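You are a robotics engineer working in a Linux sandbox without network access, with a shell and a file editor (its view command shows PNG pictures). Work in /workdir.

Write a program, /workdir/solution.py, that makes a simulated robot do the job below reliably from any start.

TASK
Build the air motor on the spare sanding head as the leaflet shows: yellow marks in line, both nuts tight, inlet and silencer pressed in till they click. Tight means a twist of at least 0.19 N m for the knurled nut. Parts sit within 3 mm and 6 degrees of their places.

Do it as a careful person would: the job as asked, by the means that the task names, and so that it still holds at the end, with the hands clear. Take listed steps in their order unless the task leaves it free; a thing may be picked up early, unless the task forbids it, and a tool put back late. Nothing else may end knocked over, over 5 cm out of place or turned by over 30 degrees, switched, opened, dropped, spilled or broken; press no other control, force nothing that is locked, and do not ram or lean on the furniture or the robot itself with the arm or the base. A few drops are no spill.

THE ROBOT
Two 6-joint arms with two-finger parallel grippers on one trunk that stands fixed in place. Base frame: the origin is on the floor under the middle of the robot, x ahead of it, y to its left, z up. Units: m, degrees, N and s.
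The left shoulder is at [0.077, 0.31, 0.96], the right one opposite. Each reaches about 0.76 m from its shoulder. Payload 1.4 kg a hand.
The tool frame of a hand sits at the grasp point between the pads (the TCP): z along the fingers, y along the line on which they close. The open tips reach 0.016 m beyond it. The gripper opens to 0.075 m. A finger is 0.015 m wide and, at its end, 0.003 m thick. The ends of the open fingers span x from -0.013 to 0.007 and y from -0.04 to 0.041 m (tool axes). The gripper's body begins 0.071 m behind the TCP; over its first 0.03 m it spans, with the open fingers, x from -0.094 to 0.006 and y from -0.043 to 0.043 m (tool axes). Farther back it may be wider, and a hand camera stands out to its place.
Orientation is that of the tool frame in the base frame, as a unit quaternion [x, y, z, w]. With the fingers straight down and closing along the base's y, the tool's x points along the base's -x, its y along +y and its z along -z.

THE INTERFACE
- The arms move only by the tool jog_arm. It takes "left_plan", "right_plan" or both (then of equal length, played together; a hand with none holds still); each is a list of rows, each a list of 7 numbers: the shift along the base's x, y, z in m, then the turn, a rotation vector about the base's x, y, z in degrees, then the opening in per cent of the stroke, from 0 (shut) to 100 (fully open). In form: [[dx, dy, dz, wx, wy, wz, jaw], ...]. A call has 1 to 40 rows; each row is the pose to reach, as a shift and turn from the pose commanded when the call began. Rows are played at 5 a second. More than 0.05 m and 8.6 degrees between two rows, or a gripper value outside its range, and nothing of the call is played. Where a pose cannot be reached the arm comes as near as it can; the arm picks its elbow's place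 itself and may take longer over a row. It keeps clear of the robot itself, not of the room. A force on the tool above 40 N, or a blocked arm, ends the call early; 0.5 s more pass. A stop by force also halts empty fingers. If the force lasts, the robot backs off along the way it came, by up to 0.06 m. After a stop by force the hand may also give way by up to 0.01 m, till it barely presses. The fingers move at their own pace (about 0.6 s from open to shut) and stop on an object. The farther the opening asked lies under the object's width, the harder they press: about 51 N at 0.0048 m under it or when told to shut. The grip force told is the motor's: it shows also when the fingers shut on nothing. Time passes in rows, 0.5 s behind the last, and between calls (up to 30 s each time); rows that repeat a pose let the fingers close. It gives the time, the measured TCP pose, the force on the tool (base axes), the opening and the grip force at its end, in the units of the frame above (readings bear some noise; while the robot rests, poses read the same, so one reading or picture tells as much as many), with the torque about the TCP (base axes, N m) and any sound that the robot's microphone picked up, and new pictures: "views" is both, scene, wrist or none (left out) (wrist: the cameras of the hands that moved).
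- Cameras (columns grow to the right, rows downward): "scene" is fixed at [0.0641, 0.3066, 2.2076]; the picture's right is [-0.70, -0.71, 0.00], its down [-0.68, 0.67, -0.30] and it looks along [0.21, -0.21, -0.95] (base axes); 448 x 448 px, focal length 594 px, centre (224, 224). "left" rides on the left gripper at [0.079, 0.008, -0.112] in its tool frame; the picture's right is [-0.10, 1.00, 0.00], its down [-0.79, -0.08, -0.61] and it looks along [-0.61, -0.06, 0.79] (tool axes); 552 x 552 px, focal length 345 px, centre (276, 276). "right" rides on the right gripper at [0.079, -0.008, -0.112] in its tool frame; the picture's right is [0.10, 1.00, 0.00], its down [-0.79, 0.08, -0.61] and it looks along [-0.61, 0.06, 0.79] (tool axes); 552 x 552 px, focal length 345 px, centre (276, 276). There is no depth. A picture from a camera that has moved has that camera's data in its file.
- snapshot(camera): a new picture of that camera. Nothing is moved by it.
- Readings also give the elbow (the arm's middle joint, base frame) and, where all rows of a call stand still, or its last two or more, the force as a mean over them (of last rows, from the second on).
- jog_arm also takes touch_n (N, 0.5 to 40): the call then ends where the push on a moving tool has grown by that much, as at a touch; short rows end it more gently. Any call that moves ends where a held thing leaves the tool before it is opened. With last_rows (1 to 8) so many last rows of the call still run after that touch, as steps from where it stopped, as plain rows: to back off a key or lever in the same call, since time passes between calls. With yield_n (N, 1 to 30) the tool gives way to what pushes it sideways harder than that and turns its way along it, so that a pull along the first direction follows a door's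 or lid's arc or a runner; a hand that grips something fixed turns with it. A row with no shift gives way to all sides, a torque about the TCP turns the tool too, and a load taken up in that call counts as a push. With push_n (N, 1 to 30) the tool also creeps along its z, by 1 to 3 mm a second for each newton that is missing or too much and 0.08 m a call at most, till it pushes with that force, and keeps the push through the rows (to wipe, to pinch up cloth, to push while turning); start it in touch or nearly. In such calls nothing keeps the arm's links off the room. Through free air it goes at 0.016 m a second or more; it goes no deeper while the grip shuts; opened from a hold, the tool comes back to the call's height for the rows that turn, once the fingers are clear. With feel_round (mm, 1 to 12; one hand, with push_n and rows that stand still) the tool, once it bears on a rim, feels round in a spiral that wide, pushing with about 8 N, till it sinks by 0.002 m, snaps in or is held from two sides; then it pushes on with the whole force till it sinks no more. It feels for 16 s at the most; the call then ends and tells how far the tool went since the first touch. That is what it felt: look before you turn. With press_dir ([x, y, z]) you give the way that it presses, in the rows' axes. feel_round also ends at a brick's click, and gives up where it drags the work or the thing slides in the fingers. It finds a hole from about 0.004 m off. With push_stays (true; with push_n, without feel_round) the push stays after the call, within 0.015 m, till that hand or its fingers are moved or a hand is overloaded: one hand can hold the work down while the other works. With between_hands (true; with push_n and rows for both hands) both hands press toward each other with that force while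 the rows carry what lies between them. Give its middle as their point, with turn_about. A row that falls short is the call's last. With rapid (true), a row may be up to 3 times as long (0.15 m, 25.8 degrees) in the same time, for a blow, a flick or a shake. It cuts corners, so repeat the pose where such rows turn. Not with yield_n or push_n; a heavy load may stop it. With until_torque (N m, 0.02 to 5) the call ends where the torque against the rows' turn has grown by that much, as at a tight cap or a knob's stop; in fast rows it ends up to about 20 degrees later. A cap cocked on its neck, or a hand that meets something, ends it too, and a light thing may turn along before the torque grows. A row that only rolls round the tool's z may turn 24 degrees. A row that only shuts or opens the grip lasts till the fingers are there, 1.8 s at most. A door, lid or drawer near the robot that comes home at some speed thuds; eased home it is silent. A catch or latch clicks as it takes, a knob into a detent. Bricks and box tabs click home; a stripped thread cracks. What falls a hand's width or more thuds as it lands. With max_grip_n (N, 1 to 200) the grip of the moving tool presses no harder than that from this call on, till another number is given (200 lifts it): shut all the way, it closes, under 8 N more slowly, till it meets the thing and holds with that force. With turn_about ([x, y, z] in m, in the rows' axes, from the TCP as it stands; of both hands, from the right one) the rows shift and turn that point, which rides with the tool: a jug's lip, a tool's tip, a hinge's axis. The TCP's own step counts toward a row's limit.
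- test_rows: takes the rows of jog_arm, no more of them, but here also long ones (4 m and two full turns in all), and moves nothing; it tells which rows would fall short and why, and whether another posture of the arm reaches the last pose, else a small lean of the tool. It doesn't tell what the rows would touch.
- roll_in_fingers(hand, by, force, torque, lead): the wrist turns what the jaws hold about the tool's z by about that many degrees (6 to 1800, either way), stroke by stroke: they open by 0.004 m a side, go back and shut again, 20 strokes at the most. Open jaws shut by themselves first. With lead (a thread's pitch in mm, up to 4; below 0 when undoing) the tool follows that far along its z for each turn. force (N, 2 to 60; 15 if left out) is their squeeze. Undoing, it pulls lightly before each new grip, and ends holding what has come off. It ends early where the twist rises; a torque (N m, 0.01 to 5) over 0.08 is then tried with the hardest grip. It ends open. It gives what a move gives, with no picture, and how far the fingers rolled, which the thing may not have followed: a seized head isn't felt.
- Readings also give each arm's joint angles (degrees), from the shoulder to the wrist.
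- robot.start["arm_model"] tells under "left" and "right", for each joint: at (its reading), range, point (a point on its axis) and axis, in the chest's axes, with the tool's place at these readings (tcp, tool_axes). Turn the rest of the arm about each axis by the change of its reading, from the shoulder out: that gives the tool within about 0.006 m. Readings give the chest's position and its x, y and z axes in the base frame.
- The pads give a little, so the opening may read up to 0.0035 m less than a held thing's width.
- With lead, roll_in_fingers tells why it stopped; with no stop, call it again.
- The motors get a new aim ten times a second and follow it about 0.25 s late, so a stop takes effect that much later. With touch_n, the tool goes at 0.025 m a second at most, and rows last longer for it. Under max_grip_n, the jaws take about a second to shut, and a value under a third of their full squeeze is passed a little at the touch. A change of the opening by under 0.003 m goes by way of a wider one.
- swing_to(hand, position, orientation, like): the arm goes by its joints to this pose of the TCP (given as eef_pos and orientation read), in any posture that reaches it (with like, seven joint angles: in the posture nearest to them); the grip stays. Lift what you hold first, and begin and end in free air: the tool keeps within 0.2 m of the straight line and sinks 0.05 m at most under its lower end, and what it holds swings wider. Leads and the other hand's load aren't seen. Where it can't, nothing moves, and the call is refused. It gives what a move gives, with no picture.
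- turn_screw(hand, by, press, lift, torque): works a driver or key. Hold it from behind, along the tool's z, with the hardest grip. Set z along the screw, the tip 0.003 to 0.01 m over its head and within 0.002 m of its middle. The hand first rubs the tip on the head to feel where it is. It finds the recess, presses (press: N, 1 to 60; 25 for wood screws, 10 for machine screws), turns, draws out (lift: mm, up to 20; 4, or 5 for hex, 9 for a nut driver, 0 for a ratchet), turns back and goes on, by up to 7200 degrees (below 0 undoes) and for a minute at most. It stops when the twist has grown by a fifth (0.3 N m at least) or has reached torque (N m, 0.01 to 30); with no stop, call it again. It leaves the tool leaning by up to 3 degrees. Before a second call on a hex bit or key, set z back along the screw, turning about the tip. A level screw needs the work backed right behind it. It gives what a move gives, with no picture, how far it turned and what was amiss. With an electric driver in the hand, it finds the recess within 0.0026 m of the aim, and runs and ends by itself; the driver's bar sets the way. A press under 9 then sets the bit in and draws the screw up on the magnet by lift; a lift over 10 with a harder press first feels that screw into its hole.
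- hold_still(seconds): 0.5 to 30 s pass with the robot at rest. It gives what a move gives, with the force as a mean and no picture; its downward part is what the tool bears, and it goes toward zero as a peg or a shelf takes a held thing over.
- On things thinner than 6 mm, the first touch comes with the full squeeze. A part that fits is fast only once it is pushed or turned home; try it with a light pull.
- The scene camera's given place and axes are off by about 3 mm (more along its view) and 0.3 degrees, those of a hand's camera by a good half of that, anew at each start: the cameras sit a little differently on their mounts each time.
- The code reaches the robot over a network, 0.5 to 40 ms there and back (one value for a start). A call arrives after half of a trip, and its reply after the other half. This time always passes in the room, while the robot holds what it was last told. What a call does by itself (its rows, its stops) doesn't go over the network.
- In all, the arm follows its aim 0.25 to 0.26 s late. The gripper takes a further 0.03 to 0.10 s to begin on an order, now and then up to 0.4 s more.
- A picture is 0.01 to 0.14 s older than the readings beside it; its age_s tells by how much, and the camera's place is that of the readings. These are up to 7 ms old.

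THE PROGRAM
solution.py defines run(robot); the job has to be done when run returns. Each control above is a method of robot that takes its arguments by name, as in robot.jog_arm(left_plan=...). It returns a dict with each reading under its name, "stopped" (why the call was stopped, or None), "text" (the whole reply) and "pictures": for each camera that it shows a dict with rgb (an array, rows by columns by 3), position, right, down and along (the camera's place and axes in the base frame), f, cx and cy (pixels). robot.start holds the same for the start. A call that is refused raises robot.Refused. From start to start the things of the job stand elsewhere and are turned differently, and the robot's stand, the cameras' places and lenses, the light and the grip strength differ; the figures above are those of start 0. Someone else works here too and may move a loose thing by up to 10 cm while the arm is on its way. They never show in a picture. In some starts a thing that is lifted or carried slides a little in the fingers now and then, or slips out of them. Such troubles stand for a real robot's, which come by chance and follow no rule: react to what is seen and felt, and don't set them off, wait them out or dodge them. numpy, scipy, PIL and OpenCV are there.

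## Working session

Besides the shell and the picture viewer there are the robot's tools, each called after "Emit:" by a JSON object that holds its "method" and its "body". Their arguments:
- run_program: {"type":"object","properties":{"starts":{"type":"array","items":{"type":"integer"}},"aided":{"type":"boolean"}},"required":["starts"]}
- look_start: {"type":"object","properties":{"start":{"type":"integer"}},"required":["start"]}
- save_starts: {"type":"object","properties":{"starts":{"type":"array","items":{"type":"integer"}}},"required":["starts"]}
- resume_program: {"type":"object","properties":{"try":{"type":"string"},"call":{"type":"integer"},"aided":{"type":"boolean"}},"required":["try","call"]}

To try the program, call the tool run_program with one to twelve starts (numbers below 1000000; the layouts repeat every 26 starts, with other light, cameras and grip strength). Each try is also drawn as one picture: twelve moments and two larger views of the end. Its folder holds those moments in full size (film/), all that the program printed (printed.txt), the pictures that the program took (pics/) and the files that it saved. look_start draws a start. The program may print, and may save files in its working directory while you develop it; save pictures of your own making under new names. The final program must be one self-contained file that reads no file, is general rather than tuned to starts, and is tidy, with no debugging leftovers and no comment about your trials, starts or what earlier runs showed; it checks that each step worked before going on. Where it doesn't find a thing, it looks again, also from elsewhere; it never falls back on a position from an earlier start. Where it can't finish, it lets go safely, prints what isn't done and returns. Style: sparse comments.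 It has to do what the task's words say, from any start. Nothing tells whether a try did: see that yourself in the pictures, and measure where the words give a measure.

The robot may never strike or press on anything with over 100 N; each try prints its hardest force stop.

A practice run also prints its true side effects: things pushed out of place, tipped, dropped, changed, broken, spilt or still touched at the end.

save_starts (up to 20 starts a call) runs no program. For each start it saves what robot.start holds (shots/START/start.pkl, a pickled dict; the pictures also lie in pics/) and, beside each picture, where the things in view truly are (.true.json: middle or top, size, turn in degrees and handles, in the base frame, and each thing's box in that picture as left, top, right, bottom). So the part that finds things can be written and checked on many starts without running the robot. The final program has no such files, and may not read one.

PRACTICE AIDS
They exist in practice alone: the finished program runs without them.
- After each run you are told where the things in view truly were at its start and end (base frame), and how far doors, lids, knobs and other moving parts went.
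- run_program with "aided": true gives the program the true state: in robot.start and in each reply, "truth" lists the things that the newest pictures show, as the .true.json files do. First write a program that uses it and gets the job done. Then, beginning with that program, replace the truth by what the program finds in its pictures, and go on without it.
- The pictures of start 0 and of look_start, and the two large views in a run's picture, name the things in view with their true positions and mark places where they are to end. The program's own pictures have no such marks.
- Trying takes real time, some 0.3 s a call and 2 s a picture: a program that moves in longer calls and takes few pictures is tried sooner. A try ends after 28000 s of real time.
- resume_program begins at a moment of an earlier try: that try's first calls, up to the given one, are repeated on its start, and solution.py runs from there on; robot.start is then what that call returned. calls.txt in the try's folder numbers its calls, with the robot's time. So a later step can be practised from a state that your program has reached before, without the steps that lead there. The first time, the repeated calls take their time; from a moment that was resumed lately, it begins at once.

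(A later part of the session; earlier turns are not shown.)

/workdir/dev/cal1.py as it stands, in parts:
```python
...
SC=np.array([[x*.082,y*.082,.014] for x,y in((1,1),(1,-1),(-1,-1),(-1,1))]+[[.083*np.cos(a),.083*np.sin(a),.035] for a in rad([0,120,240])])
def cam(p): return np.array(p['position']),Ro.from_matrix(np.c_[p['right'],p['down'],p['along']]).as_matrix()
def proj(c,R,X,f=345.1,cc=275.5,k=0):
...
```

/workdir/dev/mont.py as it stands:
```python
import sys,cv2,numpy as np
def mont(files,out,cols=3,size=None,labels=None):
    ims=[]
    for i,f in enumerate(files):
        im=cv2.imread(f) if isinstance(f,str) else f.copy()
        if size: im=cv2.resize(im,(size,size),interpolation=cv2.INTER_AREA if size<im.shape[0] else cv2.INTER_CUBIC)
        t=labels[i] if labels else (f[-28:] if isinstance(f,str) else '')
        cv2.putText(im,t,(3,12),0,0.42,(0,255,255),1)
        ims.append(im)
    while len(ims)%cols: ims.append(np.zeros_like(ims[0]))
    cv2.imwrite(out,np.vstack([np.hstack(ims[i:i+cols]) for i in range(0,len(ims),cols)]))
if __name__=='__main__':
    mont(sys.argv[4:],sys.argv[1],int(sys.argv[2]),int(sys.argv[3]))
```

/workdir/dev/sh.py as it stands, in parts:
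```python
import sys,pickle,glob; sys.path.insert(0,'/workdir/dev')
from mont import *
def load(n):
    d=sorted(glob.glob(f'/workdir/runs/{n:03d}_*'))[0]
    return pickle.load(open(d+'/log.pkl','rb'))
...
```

View /workdir/view/a.png

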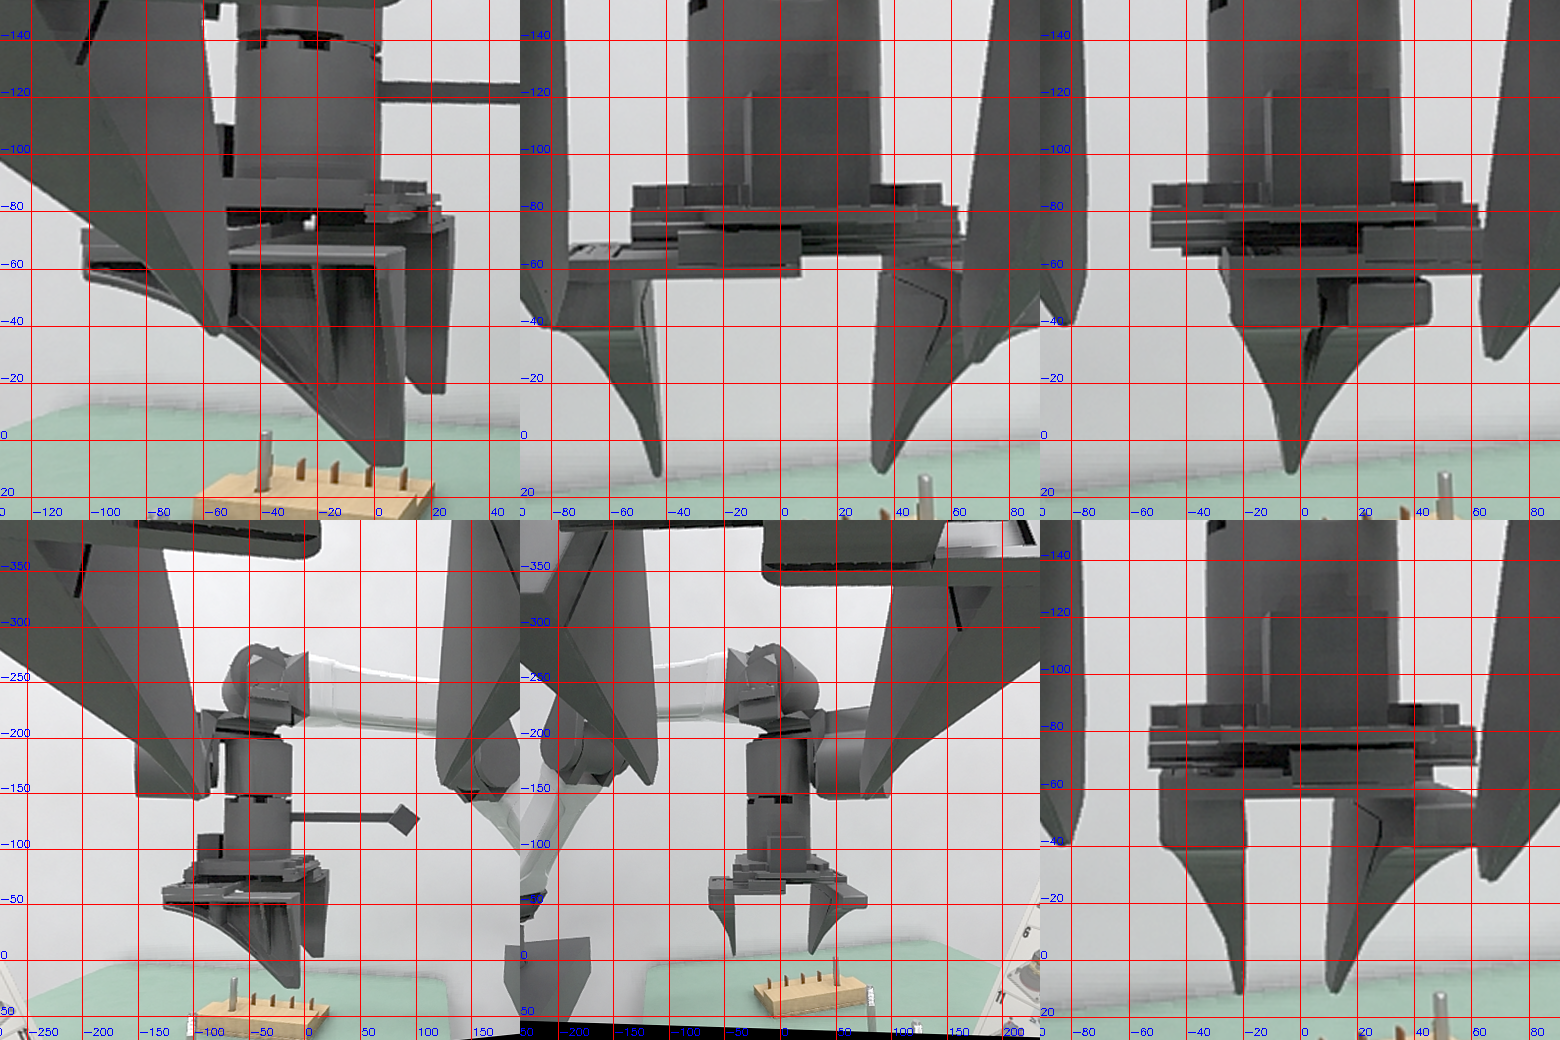

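```bash
mkdir -p /workdir/src; cd /workdir
cat > src/a_geometry.py <<'E'
"""Builds the air motor on the sanding head, step by step as the leaflet shows."""
import itertools

import cv2
import numpy as np
from scipy.spatial.transform import Rotation

cv2.setNumThreads(1)

MM = 1e-3
DEG = np.pi / 180
TABLE_Z = 0.74
SIDE = {"left": 1, "right": -1}
UP = np.array([0.0, 0.0, 1.0])


class Failure(Exception):
    """A step did not work out."""


# ---------------------------------------------------------------- geometry

def norm(v):
    return np.linalg.norm(v, axis=-1)


def unit(v):
    return v / np.maximum(norm(v), 1e-12)[..., None]


def wrap(angle, period=2 * np.pi):
    return (angle + period / 2) % period - period / 2


def shift(x=0.0, y=0.0, z=0.0):
    T = np.eye(4)
    T[:3, 3] = x, y, z
    return T


def rot_x(a):
    c, s = np.cos(a), np.sin(a)
    return np.array([[1, 0, 0, 0], [0, c, -s, 0], [0, s, c, 0], [0, 0, 0, 1.0]])


def rot_y(a):
    c, s = np.cos(a), np.sin(a)
    return np.array([[c, 0, s, 0], [0, 1, 0, 0], [-s, 0, c, 0], [0, 0, 0, 1.0]])


def rot_z(a):
    c, s = np.cos(a), np.sin(a)
    return np.array([[c, -s, 0, 0], [s, c, 0, 0], [0, 0, 1, 0], [0, 0, 0, 1.0]])


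def pose(position, rotation):
    T = shift(*position)
    T[:3, :3] = rotation
    return T


def inv(T):
    return pose(-T[:3, :3].T @ T[:3, 3], T[:3, :3].T)


def apply(T, points):
    return np.asarray(points) @ T[:3, :3].T + T[:3, 3]


def turn(rotvec):
    return cv2.Rodrigues(np.asarray(rotvec, float))[0]


def nudged(T, d):
    return pose(T[:3, 3] + d[:3], turn(d[3:]) @ T[:3, :3])


def gap(A, B):
    """The shift and turn, in base axes, that lead from pose B to pose A."""
    return np.r_[A[:3, 3] - B[:3, 3], Rotation.from_matrix(A[:3, :3] @ B[:3, :3].T).as_rotvec()]


def yaw_of(T):
    return np.arctan2(T[1, 0], T[0, 0])


def tilt_of(T):
    return np.arccos(np.clip(T[2, 2], -1, 1))


def flat_distance(A, B):
    return norm(A[:2, 3] - B[:2, 3])


# ---------------------------------------------------------------- kinematics

UPPER_ARM, FOREARM, WRIST_LINK = 0.264, np.hypot(0.06, 0.245), 0.074
ELBOW_BEND = np.arctan2(0.06, 0.245)
TCP_OFFSET = np.array([0.044, 0.0, 0.1663])
DOWN = rot_y(np.pi)
JOINT_LOW = np.array([-100, -35, 32, -82, -82, -113]) * DEG
JOINT_HIGH = np.array([100, 113, 160, 83, 82, 113]) * DEG
LINK_MASS = np.array([1.2, 0.9, 0.45, 0.95])


def arm_base(hand):
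    return np.array([0.06, 0.3 * SIDE[hand], 0.96])


def chain(hand, q):
    """A point on each joint's axis, the axes, and the tool's pose."""
    yawed = rot_z(q[0])
    out, across = yawed[:3, 0], yawed[:3, 1]
    shoulder = arm_base(hand) + 0.02 * out
    elbow = shoulder + UPPER_ARM * (np.sin(q[1]) * out + np.cos(q[1]) * UP)
    slope = q[1] + q[2] - ELBOW_BEND
    wrist = elbow + FOREARM * (np.sin(slope) * out + np.cos(slope) * UP)
    link = yawed @ rot_y(q[1] + q[2] + q[3] - np.pi)
    knuckle = wrist - WRIST_LINK * link[:3, 2]
    T = link @ rot_x(q[4]) @ rot_z(q[5]) @ DOWN
    T[:3, 3] = knuckle + T[:3, :3] @ TCP_OFFSET
    points = np.array([arm_base(hand), shoulder, elbow, wrist, knuckle, knuckle])
    return points, np.array([UP, across, across, across, link[:3, 0], -T[:3, 2]]), T


def forward(hand, q):
    return chain(hand, q)[2]


def jacobian(hand, q, point=None):
    points, axes, T = chain(hand, q)
    return np.vstack([np.cross(axes, (T[:3, 3] if point is None else point) - points).T, axes.T])


def inverse(hand, T):
    """Joint angles for a tool pose; a pose out of reach gives a straight elbow."""
    knuckle = T[:3, 3] - T[:3, :3] @ TCP_OFFSET - arm_base(hand)
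    yaw = np.arctan2(knuckle[1], knuckle[0])
    M = rot_z(-yaw) @ T @ DOWN
    pitch = np.arctan2(M[0, 2], M[2, 2])
    r = np.hypot(knuckle[0], knuckle[1]) - 0.02 + WRIST_LINK * np.sin(pitch)
    z = knuckle[2] + WRIST_LINK * np.cos(pitch)
    c = min(1.0, max(-1.0, (r * r + z * z - UPPER_ARM ** 2 - FOREARM ** 2) / (2 * UPPER_ARM * FOREARM)))
    bend = np.arccos(c)
    lean = np.arctan2(r, z) - np.arctan2(FOREARM * np.sin(bend), UPPER_ARM + FOREARM * c)
    return np.array([yaw, lean, bend + ELBOW_BEND, pitch + np.pi - lean - bend - ELBOW_BEND,
                     -np.arcsin(min(1.0, max(-1.0, M[1, 2]))), np.arctan2(M[1, 0], M[1, 1])])


def joint_margin(q):
    return np.minimum(q - JOINT_LOW, JOINT_HIGH - q).min()


def gravity_torque(hand, q):
    points, axes, T = chain(hand, q)
    centres = np.vstack([(points[1:4] + points[2:5]) / 2, points[4] + 0.055 * T[:3, 2]])
    torque = np.zeros(6)
    for j in range(1, 5):
        lever = LINK_MASS[j - 1:] @ (centres[j - 1:] - points[j])
        torque[j] = 9.81 * (axes[j, 1] * lever[0] - axes[j, 0] * lever[1])
    return torque
E
cat > src/b_shapes.py <<'E'
# ---------------------------------------------------------------- shapes

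class Prism:
    """An upright prism over a rounded rectangle. Sizes are given in millimetres.

    edges names what a camera can follow: the top rim (t), the bottom rim (b), the sides (s).
    """

    def __init__(self, half_x, half_y, radius, z0, z1, x=0, y=0, yaw=0, edges="tbs", solid=True):
        self.core = np.array([half_x - radius, half_y - radius]) * MM
        self.radius, self.z0, self.z1 = radius * MM, z0 * MM, z1 * MM
        self.frame = shift(x * MM, y * MM) @ rot_z(yaw * DEG)
        self.into = inv(self.frame)
        self.edges, self.solid = edges, solid

    def flat_gap(self, local):
        d = np.abs(local[..., :2]) - self.core
        return norm(np.maximum(d, 0)) + np.minimum(d.max(-1), 0) - self.radius

    def distance(self, points):
        local = apply(self.into, points)
        flat = self.flat_gap(local)
        high = np.maximum(self.z0 - local[:, 2], local[:, 2] - self.z1)
        return np.hypot(np.maximum(flat, 0), np.maximum(high, 0)) + np.minimum(np.maximum(flat, high), 0)

    def hides(self, eye, points, grow):
        start = apply(self.into, points)
        ray = apply(self.into, eye) - start
        rise = np.where(np.abs(ray[:, 2]) < 1e-9, 1e-9, ray[:, 2])
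        ends = (np.array([[self.z0 - grow], [self.z1 + grow]]) - start[:, 2]) / rise
        near, far = np.maximum(ends.min(0), 0), np.minimum(ends.max(0), 1)
        speed = np.maximum(norm(ray[:, :2]), 1e-9)
        closest = -(start[:, :2] * ray[:, :2]).sum(1) / speed ** 2
        spread = np.linspace(-1, 1, 11)[:, None] * norm(self.core) / speed if self.core.any() else np.zeros((1, 1))
        steps = np.clip(closest + spread, near, far)
        return (near < far) & (self.flat_gap(start + steps[..., None] * ray).min(0) < grow)

    def outline(self, spacing):
        """Points round the prism with their outward normals."""
        points, normals = [], []
        for k, corner in enumerate(self.core * [[1, 1], [-1, 1], [-1, -1], [1, -1]]):
            count = max(int(self.radius * np.pi / 2 / spacing), 4 if self.radius > 1.5 * MM else 0)
            for a in (k + (np.arange(count) + 0.5) / max(count, 1)) * np.pi / 2:
                normals.append([np.cos(a), np.sin(a), 0])
                points.append(np.r_[corner, 0] + self.radius * np.array(normals[-1]))
            a, length = (k + 1) * np.pi / 2, 2 * self.core[k % 2]
            normal, count = np.array([np.cos(a), np.sin(a), 0]), int(length / spacing)
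            for t in (np.arange(count) + 0.5) / max(count, 1) * length:
                normals.append(normal)
                points.append(np.r_[corner, 0] + self.radius * normal + t * np.cross(UP, normal))
        return apply(self.frame, points), np.array(normals) @ self.frame[:3, :3].T

    def contour(self, eye, spacing):
        """Points on the two upright lines that bound the prism as seen from the eye."""
        eye = apply(self.into, eye)[:2]
        corners = self.core * [[1, 1], [-1, 1], [-1, -1], [1, -1]]
        rays = corners - eye
        if self.flat_gap(eye) < 2 * MM:
            return np.zeros((0, 3))
        bearing = np.arctan2(rays[:, 1], rays[:, 0])
        spread = np.arcsin(self.radius / norm(rays))
        count = max(2, int((self.z1 - self.z0) / spacing))
        heights = self.z0 + (np.arange(count) + 0.8) / (count + 0.6) * (self.z1 - self.z0)
        points = []
        for way in (1, -1):
            k = np.argmax(way * wrap(bearing - bearing[0]) + spread)
            a = bearing[k] + way * (spread[k] + np.pi / 2)
            points += [[*(corners[k] + self.radius * np.array([np.cos(a), np.sin(a)])), z] for z in heights]
        return apply(self.frame, points)


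def disc(radius, z0, z1, x=0, y=0, edges="tbs"):
    return Prism(radius, radius, radius, z0, z1, x, y, edges=edges)


def ring(radius, z, x=0, y=0, face="t"):
    return Prism(radius, radius, radius, z, z, x, y, edges=face, solid=False)


class Shape:
    """A rigid thing made of prisms; lines are further edges, each (from, to, normal of its face)."""

    def __init__(self, prisms, spacing=2.0, lines=()):
        self.prisms, self.spacing = prisms, spacing * MM
        self.solids = [p for p in prisms if p.solid]
        rows = [np.zeros((0, 12))]
        for p in prisms:
            for name, z, cap in (("t", p.z1, UP), ("b", p.z0, -UP)):
                if name in p.edges:
                    points, normals = p.outline(self.spacing)
                    caps = np.tile(cap, (len(points), 1))
                    rows.append(np.hstack([points + z * UP, np.cross(UP, normals), caps, normals if p.solid else caps]))
        for a, b, normal in lines:
            a, b = np.array(a) * MM, np.array(b) * MM
            count = max(2, int(norm(b - a) / self.spacing))
            rows.append([np.r_[a + (b - a) * (i + 0.5) / count, unit(b - a), normal, normal] for i in range(count)])
        self.rims = np.vstack(rows)
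        self.height = max((p.z1 for p in self.solids), default=0)
        self.reach = max((norm(p.frame[:2, 3]) + norm(p.core) + p.radius for p in self.solids), default=0)

    def distance(self, points):
        return np.min([p.distance(points) for p in self.solids], axis=0)

    def hides(self, eye, points, grow):
        hidden = np.zeros(len(points), bool)
        for p in self.solids:
            hidden |= p.hides(eye, points, grow)
        return hidden

    def edges(self, eye):
        """Points and tangents of the edges that can be seen from the eye, in the shape's frame."""
        towards = unit(eye - self.rims[:, :3])
        facing = np.maximum((towards * self.rims[:, 6:9]).sum(1), (towards * self.rims[:, 9:]).sum(1)) > 0.08
        sides = np.vstack([np.zeros((0, 3))] + [p.contour(eye, self.spacing) for p in self.prisms if "s" in p.edges])
        points = np.vstack([self.rims[facing, :3], sides])
        tangents = np.vstack([self.rims[facing, 3:6], np.tile(UP, (len(sides), 1))])
        seen = ~self.hides(eye, points, -0.15 * MM)
        return points[seen], tangents[seen]

    def surface(self, spacing):
        rings = []
        for p in self.solids:
            points = p.outline(min(spacing, 2 * (p.core.max() + p.radius) / 2.01))[0]
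            rings += [points + z * UP for z in np.linspace(p.z0, p.z1, 2 + int((p.z1 - p.z0) / spacing))]
        return np.vstack(rings)
E
cat > src/d_vision.py <<'E'
# ---------------------------------------------------------------- pictures

CAMERA_MOUNT = {
    "left": pose([0.079, 0.0077, -0.1125], turn([-0.4964, -0.5475, 1.6013])),
    "right": pose([0.079, -0.0077, -0.1125], turn([-0.5336, -0.4839, 1.4151])),
}
FINGER = np.array([[6, 0, 16], [6, 3, 16], [-6, 0, 16], [-6, 3, 16], [6, 25, -58], [6, 0, -58],
                   [-58, 0, -36], [-94, 0, -56], [-94, 25, -56], [6, 25, -67], [6, 0, -67]]) * MM
PALM = np.array(list(itertools.product((-94, 8), (-45, 45), (-56, -85)))) * MM


def sample(image, pixels):
    grid = pixels.astype(np.float32)
    return cv2.remap(image, grid[..., 0], grid[..., 1], cv2.INTER_LINEAR, borderMode=cv2.BORDER_REPLICATE)


class View:
    """A hand camera's picture, with the pose that the camera truly had."""

    def __init__(self, picture, camera, mount, opening):
        self.rgb = picture["rgb"]
        self.focal = picture["f"]
        self.centre = np.array([picture["cx"], picture["cy"]]) - 0.5
        self.camera = camera
        self.screens = []
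        self.clear = np.zeros(self.rgb.shape[:2], np.uint8)
        self.clear[3:-3, 3:-3] = 1
        self._tones = None
        if mount is not None:
            self.blank_hand(camera @ inv(mount), opening)

    @property
    def tones(self):
        if self._tones is None:
            self._tones = cv2.GaussianBlur(np.sqrt(self.rgb.astype(np.float32) + 8), (0, 0), 0.6)
        return self._tones

    def blank_hand(self, tool, opening):
        finger = FINGER + [0, opening / 2, 0]
        for corners in (finger, finger * [1, -1, 1], PALM):
            pixels = np.clip(self.project(apply(tool, corners)), -3000, 3000)
            hull = cv2.convexHull(np.round(pixels).astype(np.int32))
            cv2.fillConvexPoly(self.clear, hull, 0)
            cv2.polylines(self.clear, [hull], True, 0, 4)

    def project(self, points, camera=None):
        camera = self.camera if camera is None else camera
        local = (points - camera[:3, 3]) @ camera[:3, :3]
        return self.centre + self.focal * local[..., :2] / np.maximum(local[..., 2:], 1e-3)

    def rays(self, pixels):
        flat = (np.asarray(pixels) - self.centre) / self.focal
        return unit(np.concatenate([flat, np.ones_like(flat[..., :1])], -1) @ self.camera[:3, :3].T)

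    def on_level(self, pixels, z):
        rays = self.rays(pixels)
        return self.camera[:3, 3] + rays * (z - self.camera[2, 3]) / np.minimum(rays[..., 2:], -1e-3)

    def shows(self, points):
        pixels = np.clip(np.round(self.project(points)), 0, len(self.clear) - 1).astype(int)
        seen = self.clear[pixels[:, 1], pixels[:, 0]] > 0
        for shape, T in self.screens:
            if seen.any():
                into = inv(T)
                seen[seen] = ~shape.hides(apply(into, self.camera[:3, 3]), apply(into, points[seen]), -0.2 * MM)
        return seen

    def edges(self, shape, T):
        """The shape's edge points in sight (its own frame), their pixels and their normals in the picture."""
        local, tangents = shape.edges(apply(inv(T), self.camera[:3, 3]))
        seen = self.shows(apply(T, local))
        local, tangents = local[seen], tangents[seen]
        pixels = self.project(apply(T, local))
        along = unit(self.project(apply(T, local + 1e-4 * tangents)) - pixels)
        return local, pixels, along[:, ::-1] * [1, -1]

    def contrast(self, pixels, normals, offsets):
        """How sharply the picture changes across each edge, at offsets along its normal."""
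        along = normals[:, None, ::-1] * [1, -1]
        line = pixels[:, None] + offsets[:, None] * normals[:, None]
        a, b, c, d = (sample(self.tones, line + i * 0.6 * normals[:, None] + j * along)
                      for i, j in ((1, 0.7), (1, -0.7), (-1, 0.7), (-1, -0.7)))
        return np.maximum(norm(a + b - c - d) / 2.4 - 0.7 * norm(a - b + c - d) / 2.8, 0)

    def find_edges(self, pixels, normals, reach):
        """For each edge point the offset of the likeliest edge near it, and how far to trust that."""
        offsets = np.arange(-np.ceil(2 * reach) - 1, np.ceil(2 * reach) + 2) / 2
        strength = self.contrast(pixels, normals, offsets)
        left, middle, right = strength[:, :-2], strength[:, 1:-1], strength[:, 2:]
        merit = np.sqrt(middle) * ((middle >= left) & (middle > right)) * np.exp(-0.8 * (offsets[1:-1] / reach) ** 2)
        best = np.arange(len(pixels)), merit.argmax(1)
        fine = 0.25 * (left[best] - right[best]) / np.minimum(left[best] + right[best] - 2 * middle[best], -1e-6)
        trust = np.clip((middle[best] - 0.12) / 0.4, 0, 1) * (merit[best] > 0)
        return offsets[1:-1][best[1]] + np.clip(fine, -0.3, 0.3), trust

    def colours(self, points):
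        """Colours at those of the points that are in sight."""
        points = points[self.shows(points)]
        if not len(points):
            return np.zeros((0, 3))
        return sample(self.rgb, self.project(points)[None])[0].astype(float)


def edge_scores(views, shape, T, moves):
    """How well the shape's edges lie on edges of the pictures after each move (x, y, z, yaw)."""
    total, count = np.zeros(len(moves)), 0
    for view in views:
        local, _, normals = view.edges(shape, T)
        if len(local) < 6:
            continue
        stride = 1 + len(local) // 120
        arms, normals = local[::stride] @ T[:3, :3].T, normals[::stride]
        points = T[:3, 3] + moves[:, None, :3] + arms + moves[:, None, 3:] * np.cross(UP, arms)
        pixels, along = view.project(points), normals[:, ::-1] * [1, -1]
        across = norm(sample(view.tones, pixels + normals) - sample(view.tones, pixels - normals))
        lengthwise = norm(sample(view.tones, pixels + along) - sample(view.tones, pixels - along))
        strength = np.maximum(across - 1.2 * lengthwise, 0)
        total += (strength / (strength + 0.8)).sum(1)
        count += len(arms)
    return total / max(count, 1)


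def search(views, shape, T, radius, step):
    """The best level shift of the shape within the radius, and its score."""
    ticks = np.arange(-int(radius / step), int(radius / step) + 1) * step
    moves = np.array([(x, y, 0, 0) for x in ticks for y in ticks if np.hypot(x, y) <= radius])
    scores = edge_scores(views, shape, T, moves)
    best = np.argmax(scores * (1 - 0.1 * (norm(moves) / radius) ** 2))
    return shift(*moves[best, :3]) @ T, scores[best]


def pixel_jacobian(view, points, pivot):
    """How the points' pixels move when they shift and turn about the pivot."""
    R = view.camera[:3, :3]
    local = (points - view.camera[:3, 3]) @ R
    slopes = view.focal / local[:, 2, None, None] * (R.T[:2] - (local[:, :2] / local[:, 2:])[:, :, None] * R.T[2])
    return np.concatenate([slopes, np.cross((points - pivot)[:, None], slopes)], axis=2)


class Fit:
    """A shape's pose fitted to edges. The columns of freedom span how far it may lie from the guess."""

    def __init__(self, views, shape, guess, freedom, reaches=(4, 3, 2, 1.5), start=None, marks=None):
        self.pose = guess if start is None else start
        x = np.linalg.lstsq(freedom, gap(self.pose, guess), rcond=None)[0]
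        self.support, self.count, information = 0.0, 0, np.eye(len(x))
        for reach in reaches:
            J, error, trust = self.measure(views, shape, reach, marks)
            self.count = len(error)
            if self.count < 6:
                break
            J, step = J @ freedom, np.zeros(len(x))
            for scale in (reach / 2, reach / 3, reach / 4):
                weight = trust / (1 + ((error - J @ step) / scale) ** 2) ** 1.5
                information = J.T @ (weight[:, None] * J) + np.eye(len(x))
                step = np.linalg.solve(information, J.T @ (weight * error) - x)
            x = x + step
            self.pose = nudged(guess, freedom @ x)
            self.support = np.mean(np.minimum(2 * trust, 1) * (np.abs(error - J @ step) < 0.9))
        self.covariance = freedom @ np.linalg.inv(information) @ freedom.T
        self.surprise = norm(x)

    def measure(self, views, shape, reach, marks):
        rows, pivot = [np.zeros((0, 8))], self.pose[:3, 3]
        for view in views:
            local, pixels, normals = view.edges(shape, self.pose)
            if len(local):
                J = np.einsum("ni,nij->nj", normals, pixel_jacobian(view, apply(self.pose, local), pivot))
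                rows.append(np.column_stack([J, *view.find_edges(pixels, normals, reach)]))
        if marks:
            points = apply(self.pose, [point for point, _ in marks])
            error = np.array([pixel for _, pixel in marks]) - views[0].project(points)
            J = pixel_jacobian(views[0], points, pivot).reshape(-1, 6)
            rows.append(np.column_stack([J, error.ravel(), np.full(len(J), 40.0)]))
        rows = np.vstack(rows)
        return rows[:, :6], rows[:, 6], rows[:, 7]


def spread(level, height, tilt, yaw):
    """Freedom of a pose, in millimetres and degrees."""
    return np.diag([level * MM, level * MM, height * MM, tilt * DEG, tilt * DEG, yaw * DEG]) + 1e-9 * np.eye(6)
E
cat > dev/lib.py <<'E'
import os
os.environ['OPENBLAS_NUM_THREADS']='1'
import sys,glob,pickle,time,json
sys.path.insert(0,'/workdir/dev')
from mont import mont
for _f in sorted(glob.glob('/workdir/src/*.py')): exec(compile(open(_f).read(),_f,'exec'))
np.set_printoptions(suppress=True,linewidth=200)
def campose(p): return pose(p['position'],Rotation.from_matrix(np.c_[p['right'],p['down'],p['along']]).as_matrix())
def overlay(view,items,size=400,pad=1.25,gamma=.7,box=None):
    px=[view.edges(s,T)[1] for s,T in items]; a=px[0] if len(px[0]) else view.project(items[0][1][None,:3,3])
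    c=(a.max(0)+a.min(0))/2; r=max((a.max(0)-a.min(0)).max()/2*pad,14)
    if box is not None: c,r=np.array(box[:2],float),box[2]
    k=size/(2*r); M=np.array([[-k,0,size/2+k*c[0]],[0,-k,size/2+k*c[1]]])
    im=cv2.warpAffine((255*(view.rgb[...,::-1]/255.)**gamma).astype('u1'),M,(size,size),flags=cv2.INTER_CUBIC)
    for a,col in zip(px,[(0,0,255),(0,255,255),(255,0,255),(255,255,0)]*9):
        for u in a: cv2.circle(im,tuple(np.round((M@np.r_[u,1])*16).astype(int)),14,col,-1,cv2.LINE_AA,4)
    return im
def tune(make,par,obs,freedom,free=None,iters=5,marks=None):
    "fit shape parameters; obs: list of [views,T]"
    par=dict(par); keys=free or list(par)
    for it in range(iters):
        sh=make(**par); A=np.eye(len(keys))*2; b=np.zeros(len(keys)); reach=max(1.5,4-it)
        alt=[make(**{**par,k:par[k]+1e-5}) for k in keys]; sup=[]
        for n,o in enumerate(obs):
            f=Fit(o[0],sh,o[1],freedom,start=o[2] if len(o)>2 else None,reaches=(reach,reach),marks=marks[n] if marks else None); o[2:]=[f.pose]; T=f.pose; sup.append(f.support)
            rows=[]
            for v in o[0]:
                local,px,nr=v.edges(sh,T)
                if len(local)<5: continue
                e,w=v.find_edges(px,nr,reach); w=w/(1+(e/(reach/3))**2)
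                PJ=np.einsum('ni,nij->nj',nr,pixel_jacobian(v,apply(T,local),T[:3,3])); cols=[]
                for s2 in alt:
                    l2=s2.edges(apply(inv(T),v.camera[:3,3]))[0]
                    from scipy.spatial import cKDTree
                    d,i=cKDTree(l2).query(local); dl=(l2[i]-local)*(d<1e-6)[:,None]/1e-5
                    cols.append((PJ[:,:3]*(dl@T[:3,:3].T)).sum(1))
                rows.append(np.column_stack([PJ@freedom*(0 if marks else 1),*cols,e,w]))
            if not rows: continue
            R=np.vstack(rows); J=R[:,:-2]; H=J.T@(R[:,-1:]*J); g=J.T@(R[:,-1]*R[:,-2]); S=H[6:,:6]@np.linalg.inv(H[:6,:6]+np.eye(6))
            A+=H[6:,6:]-S@H[:6,6:]; b+=g[6:]
        d=np.clip(np.linalg.solve(A,b)*1.3,-2,2)
        for k,x in zip(keys,d): par[k]=round(par[k]+x,3)+1.1e-4
    print({k:round(float(v),2) for k,v in par.items()},'support',np.round(np.percentile(sup,[0,50]),2))
    return par
E
cat > dev/g1.py <<'E'
from lib import *
O=[o for o in pickle.load(open('dev/cal1.pkl','rb')) if o['err']<.4 and len(o['obs'])>=6]
k=87/82; ZS=12.
SC=np.array([[x*87,y*87,ZS] for x,y in((1,1),(1,-1),(-1,-1),(-1,1))]+[[85*np.cos(a),85*np.sin(a),ZS+24.29] for a in np.radians([0,120,240])])*MM
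def make(ph,pr,pz,tz,mz,mb,mx,my,mr,sy,sr,st,tr,pk,nr,nz):
    return Shape([Prism(ph,ph,pr,tz,pz),disc(72,10,36,edges=''),disc(nr,36,nz,edges='t'),Prism(mx,my,mr,mb,mz,edges='t'),ring(pk,mz)]+[p for s in(1,-1) for p in(disc(sr,mz,st-2,0,s*sy,'s'),ring(tr,st,0,s*sy))],4)
obs=[];marks=[]
for o in O[::2]:
    v=View(o['p'],pose((o['c']-[0,0,.014])*k+[0,0,ZS*MM],o['R']),CAMERA_MOUNT[o['h']],.075); obs.append([[v],np.eye(4)]); marks.append([(SC[i],u) for i,u in o['obs'].items()])
par=dict(ph=100.01,pr=12.01,pz=8.01,tz=0.01,mz=62.01,mb=52,mx=29.01,my=47.01,mr=16.01,sy=35,sr=4.01,st=150.01,tr=2.5,pk=14.01,nr=50.01,nz=52)
par=tune(make,par,obs,spread(1,1,.2,.2),marks=marks,iters=7)
mont([overlay(o[0][0],[(make(**par),o[2])],550,1.) for o in obs[::3][:6]],'view/a.png',3)
E
time python3 dev/g1.py
```

```text
{'ph': 100.78, 'pr': 14.34, 'pz': 5.59, 'tz': 5.44, 'mz': 66.31, 'mb': 52.0, 'mx': 29.05, 'my': 47.28, 'mr': 14.57, 'sy': 36.43, 'sr': 3.98, 'st': 148.06, 'tr': 2.63, 'pk': 13.43, 'nr': 50.63, 'nz': 54.7} support [0.88 0.92]
real	0m8.934s
user	0m8.658s
sys	0m0.188s
```

View /workdir/view/a.png

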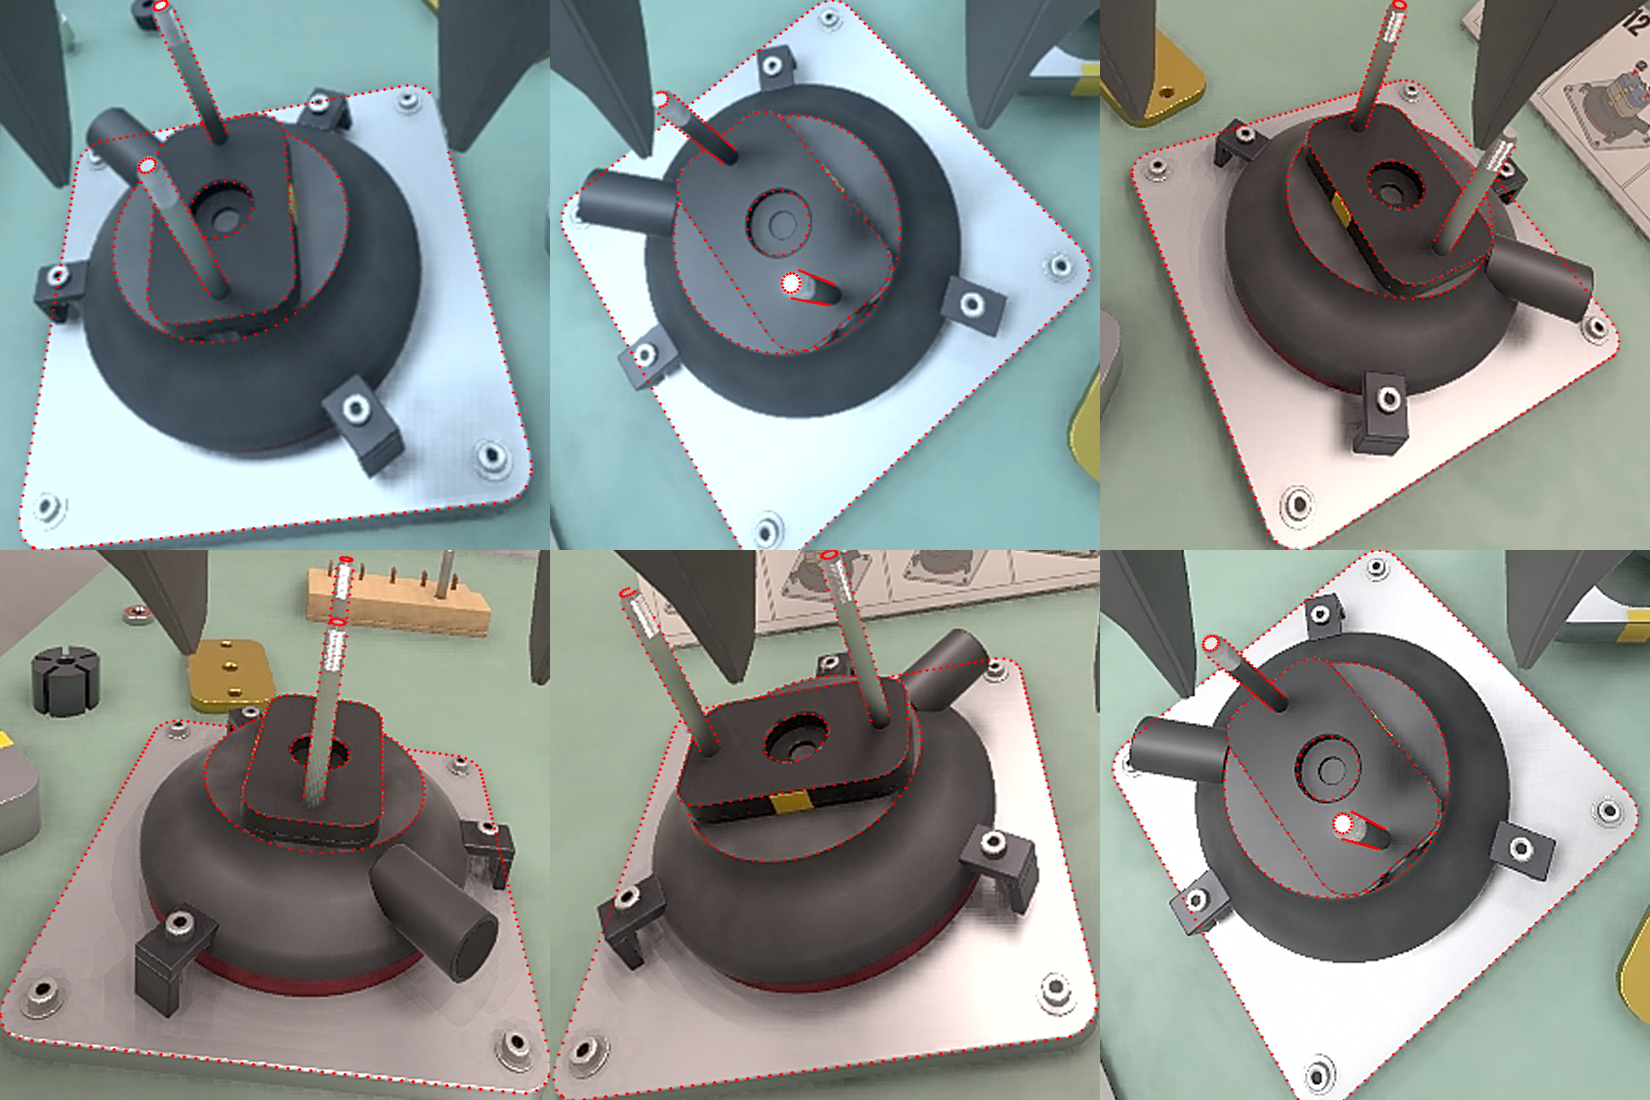

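```bash
cd /workdir; cat > dev/g2.py <<'E'
from lib import *
O=[o for o in pickle.load(open('dev/cal1.pkl','rb')) if o['err']<.4 and len(o['obs'])>=6]
k=86/82; ZS=16.3
V=[View(o['p'],pose((o['c']-[0,0,.014])*k+[0,0,ZS*MM],o['R']),CAMERA_MOUNT[o['h']],.075) for o in O]
H=np.array([.4895,.0005,0])
def at(x,y,yaw): return shift(x-H[0],y-H[1])@rot_z(yaw*DEG)
M={}
M['plate']=(lambda a,b,r,h,sy,sr,cr:Shape([Prism(a,b,r,0,h),ring(sr,h,0,sy),ring(sr,h,0,-sy),ring(cr,h)]),dict(a=29.01,b=47.01,r=14.01,h=10,sy=36,sr=5,cr=6),[at(.417,.172,17),at(.344,-.154,18)])
M['cyl']=(lambda a,b,r,h,sy,sr,cr,cx:Shape([Prism(a,b,r,0,h),ring(sr,h,0,sy),ring(sr,h,0,-sy),ring(cr,h,cx)]),dict(a=29.01,b=47.01,r=14.01,h=30.01,sy=36,sr=5,cr=23.01,cx=2),[at(.311,.011,228)])
M['rotor']=(lambda r,h,cr:Shape([disc(r,0,h),ring(cr,h)]),dict(r=20,h=30.01,cr=6),[at(.323,.118,43)])
M['bear']=(lambda r,h,a,b,c:Shape([disc(r,0,h),ring(a,h),ring(b,h),ring(c,h)]),dict(r=13,h=8.01,a=11,b=7.5,c=5.3),[at(.325,.25,0),at(.341,-.276,0)])
M['nut']=(lambda r,h,z,cr:Shape([disc(r,z,h),ring(cr,h)]),dict(r=12.5,h=18.01,z=6,cr=4.5),[at(.554,-.205,0)])
M['cover']=(lambda h,sr,px,pr,ph:Shape([Prism(29,47,14,0,h),ring(sr,h,0,36),ring(sr,h,0,-36),disc(pr,h,ph,px),disc(pr,h,ph,-px)]),dict(h=17.01,sr=5,px=16,pr=8,ph=27.02),[at(.349,-.378,-83)])
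ims=[]
for name,(mk,par,Ts) in M.items():
    obs=[]
    for T in Ts:
        vs=[v for v in V if v.shows(T[None,:3,3]+[[0,0,.01],[.02,0,.01],[-.02,0,.01]]).all()]
        vs.sort(key=lambda v:norm(v.camera[:3,3]-T[:3,3])); vs=vs[:12]
        T2,s=search(vs,mk(**par),T,.012,.001); obs.append([vs,T2])
    print(name,end=' '); par=tune(mk,par,obs,spread(3,.01,.01,3))
    print([((o[2][:2,3]-T[:2,3])*1e3).round(1) for o,T in zip(obs,Ts)])
    ims+=[overlay(v,[(mk(**par),obs[0][2])],300) for v in obs[0][0][::4][:2]]
mont(ims,'view/a.png',6)
E
time python3 dev/g2.py
```

```text
plate {'a': 28.7, 'b': 46.77, 'r': 14.26, 'h': 9.84, 'sy': 36.03, 'sr': 4.71, 'cr': 5.79} support [0.94 0.94]
[array([-0.2,  2.7]), array([-0.4,  2.6])]
cyl {'a': 28.75, 'b': 46.76, 'r': 14.41, 'h': 29.85, 'sy': 35.99, 'sr': 4.47, 'cr': 22.96, 'cx': 2.11} support [0.93 0.93]
[array([-0.1,  2.5])]
rotor {'r': 19.77, 'h': 29.72, 'cr': 5.39} support [0.85 0.85]
[array([-0.9,  2.4])]
bear {'r': 12.64, 'h': 7.07, 'a': 11.76, 'b': 7.28, 'c': 4.46} support [0.82 0.83]
[array([-0.7,  3.5]), array([-0.5,  1.5])]
nut {'r': 12.08, 'h': 18.23, 'z': 4.77, 'cr': 4.18} support [0.97 0.97]
[array([-0.6,  2.7])]
cover {'h': 15.23, 'sr': 5.09, 'px': 15.91, 'pr': 8.38, 'ph': 25.58} support [0.94 0.94]
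[array([-1.3,  1.5])]
real	0m3.340s
user	0m3.147s
sys	0m0.188s
```

View /workdir/view/a.png

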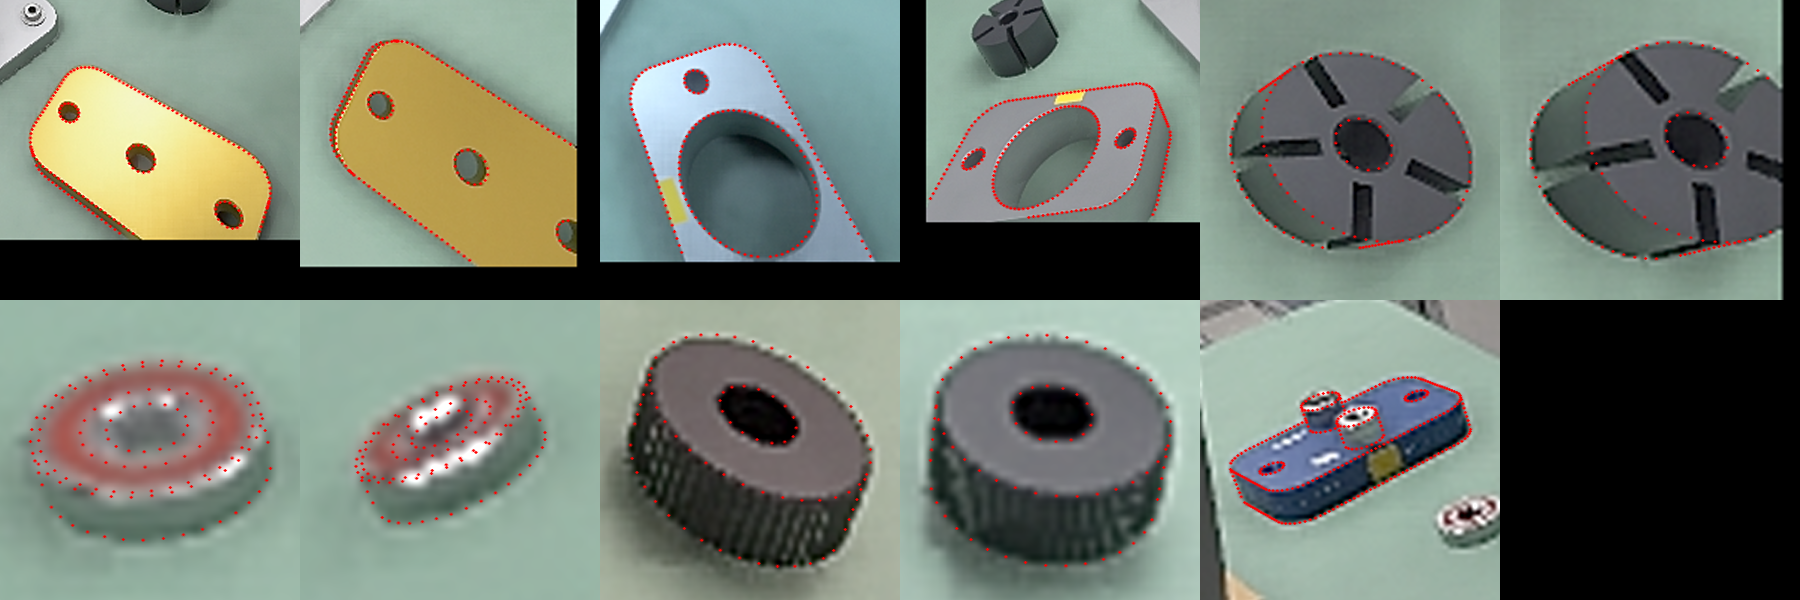

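```bash
cd /workdir; cat > dev/g3.py <<'E'
from lib import *
O=[o for o in pickle.load(open('dev/cal1.pkl','rb')) if o['err']<.4 and len(o['obs'])>=6]
k=86/82; ZS=16.3; H=np.array([.4893,.003,0])
V=[View(o['p'],pose((o['c']-[0,0,.014])*k+[0,0,ZS*MM],o['R']),CAMERA_MOUNT[o['h']],.075) for o in O]
def at(x,y,yaw): return shift(x-H[0],y-H[1])@rot_z(yaw*DEG)
def near(T):
    vs=[v for v in V if v.shows(T[None,:3,3]+[[0,0,.01],[.01,0,.04],[-.01,0,.01]]).all()]
    return sorted(vs,key=lambda v:norm(v.camera[:3,3]-T[:3,3]))
def rect(v,o,ex,ey,r,st,n=400):
    t=(np.arange(n)-n/2)/n*2*r; a,b=np.meshgrid(t,-t)
    px=v.project(o+a[...,None]*ex+b[...,None]*ey).astype('f')
    im=cv2.remap((255*(v.rgb[...,::-1]/255.)**.9).astype('u1'),px[...,0],px[...,1],cv2.INTER_CUBIC)
    for k in range(-200,200,st):
        u=int(round(k/1e3/2/r*n+n/2))
        for j in range(-200,200,st): cv2.circle(im,(u,int(round(j/1e3/2/r*n+n/2))),1,(0,0,255),-1)
    return im
ims=[]
for T in(at(.614,-.196,0),at(.64,-.389,0)):
    for v in near(T)[1:8:2][:(4 if len(ims)==0 else 2)]:
        d=unit((T[:3,3]-v.camera[:3,3])*[1,1,0]); ims.append(rect(v,T[:3,3]+[0,0,.025],np.cross(d,UP),UP,.035,5)); print(np.degrees(np.arcsin(unit(v.camera[:3,3]-T[:3,3]-[0,0,.025])[2])))
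L=pickle.load(open('runs/005_start18/log.pkl','rb'))
def v5(i,h):
    e=L[i]; p=e['r']['pictures'][h]; q=inverse(h,campose(p)@inv(CAMERA_MOUNT[h]))+np.array([0,.5,0,4.2,1.2,.2])*DEG
    return View(p,forward(h,q)@CAMERA_MOUNT[h],CAMERA_MOUNT[h],.075)
for v,T,z in((v5(11,'left'),shift(.488,.327,.74)@rot_z(-24*DEG),.018),(v5(10,'left'),shift(.488,.327,.74)@rot_z(-24*DEG),.028),(v5(24,'right'),shift(.34,-.384,.74)@rot_z(13*DEG),.008),(v5(23,'right'),shift(.34,-.384,.74)@rot_z(13*DEG),.016),
    (near(at(.526,-.321,4))[0],at(.526,-.321,4),.021),(near(at(.542,.352,5))[0],at(.542,.352,5),.018)):
    ims.append(rect(v,T[:3,3]+[0,0,z],T[:3,0],T[:3,1],.12,20))
mont(ims,'view/a.png',4)
E
time python3 dev/g3.py
```

```text
41.50971983080627
39.76116172263297
33.57905393214037
45.730103409256714
25.692132825358716
27.160623570801825
real	0m0.565s
user	0m0.460s
sys	0m0.100s
```

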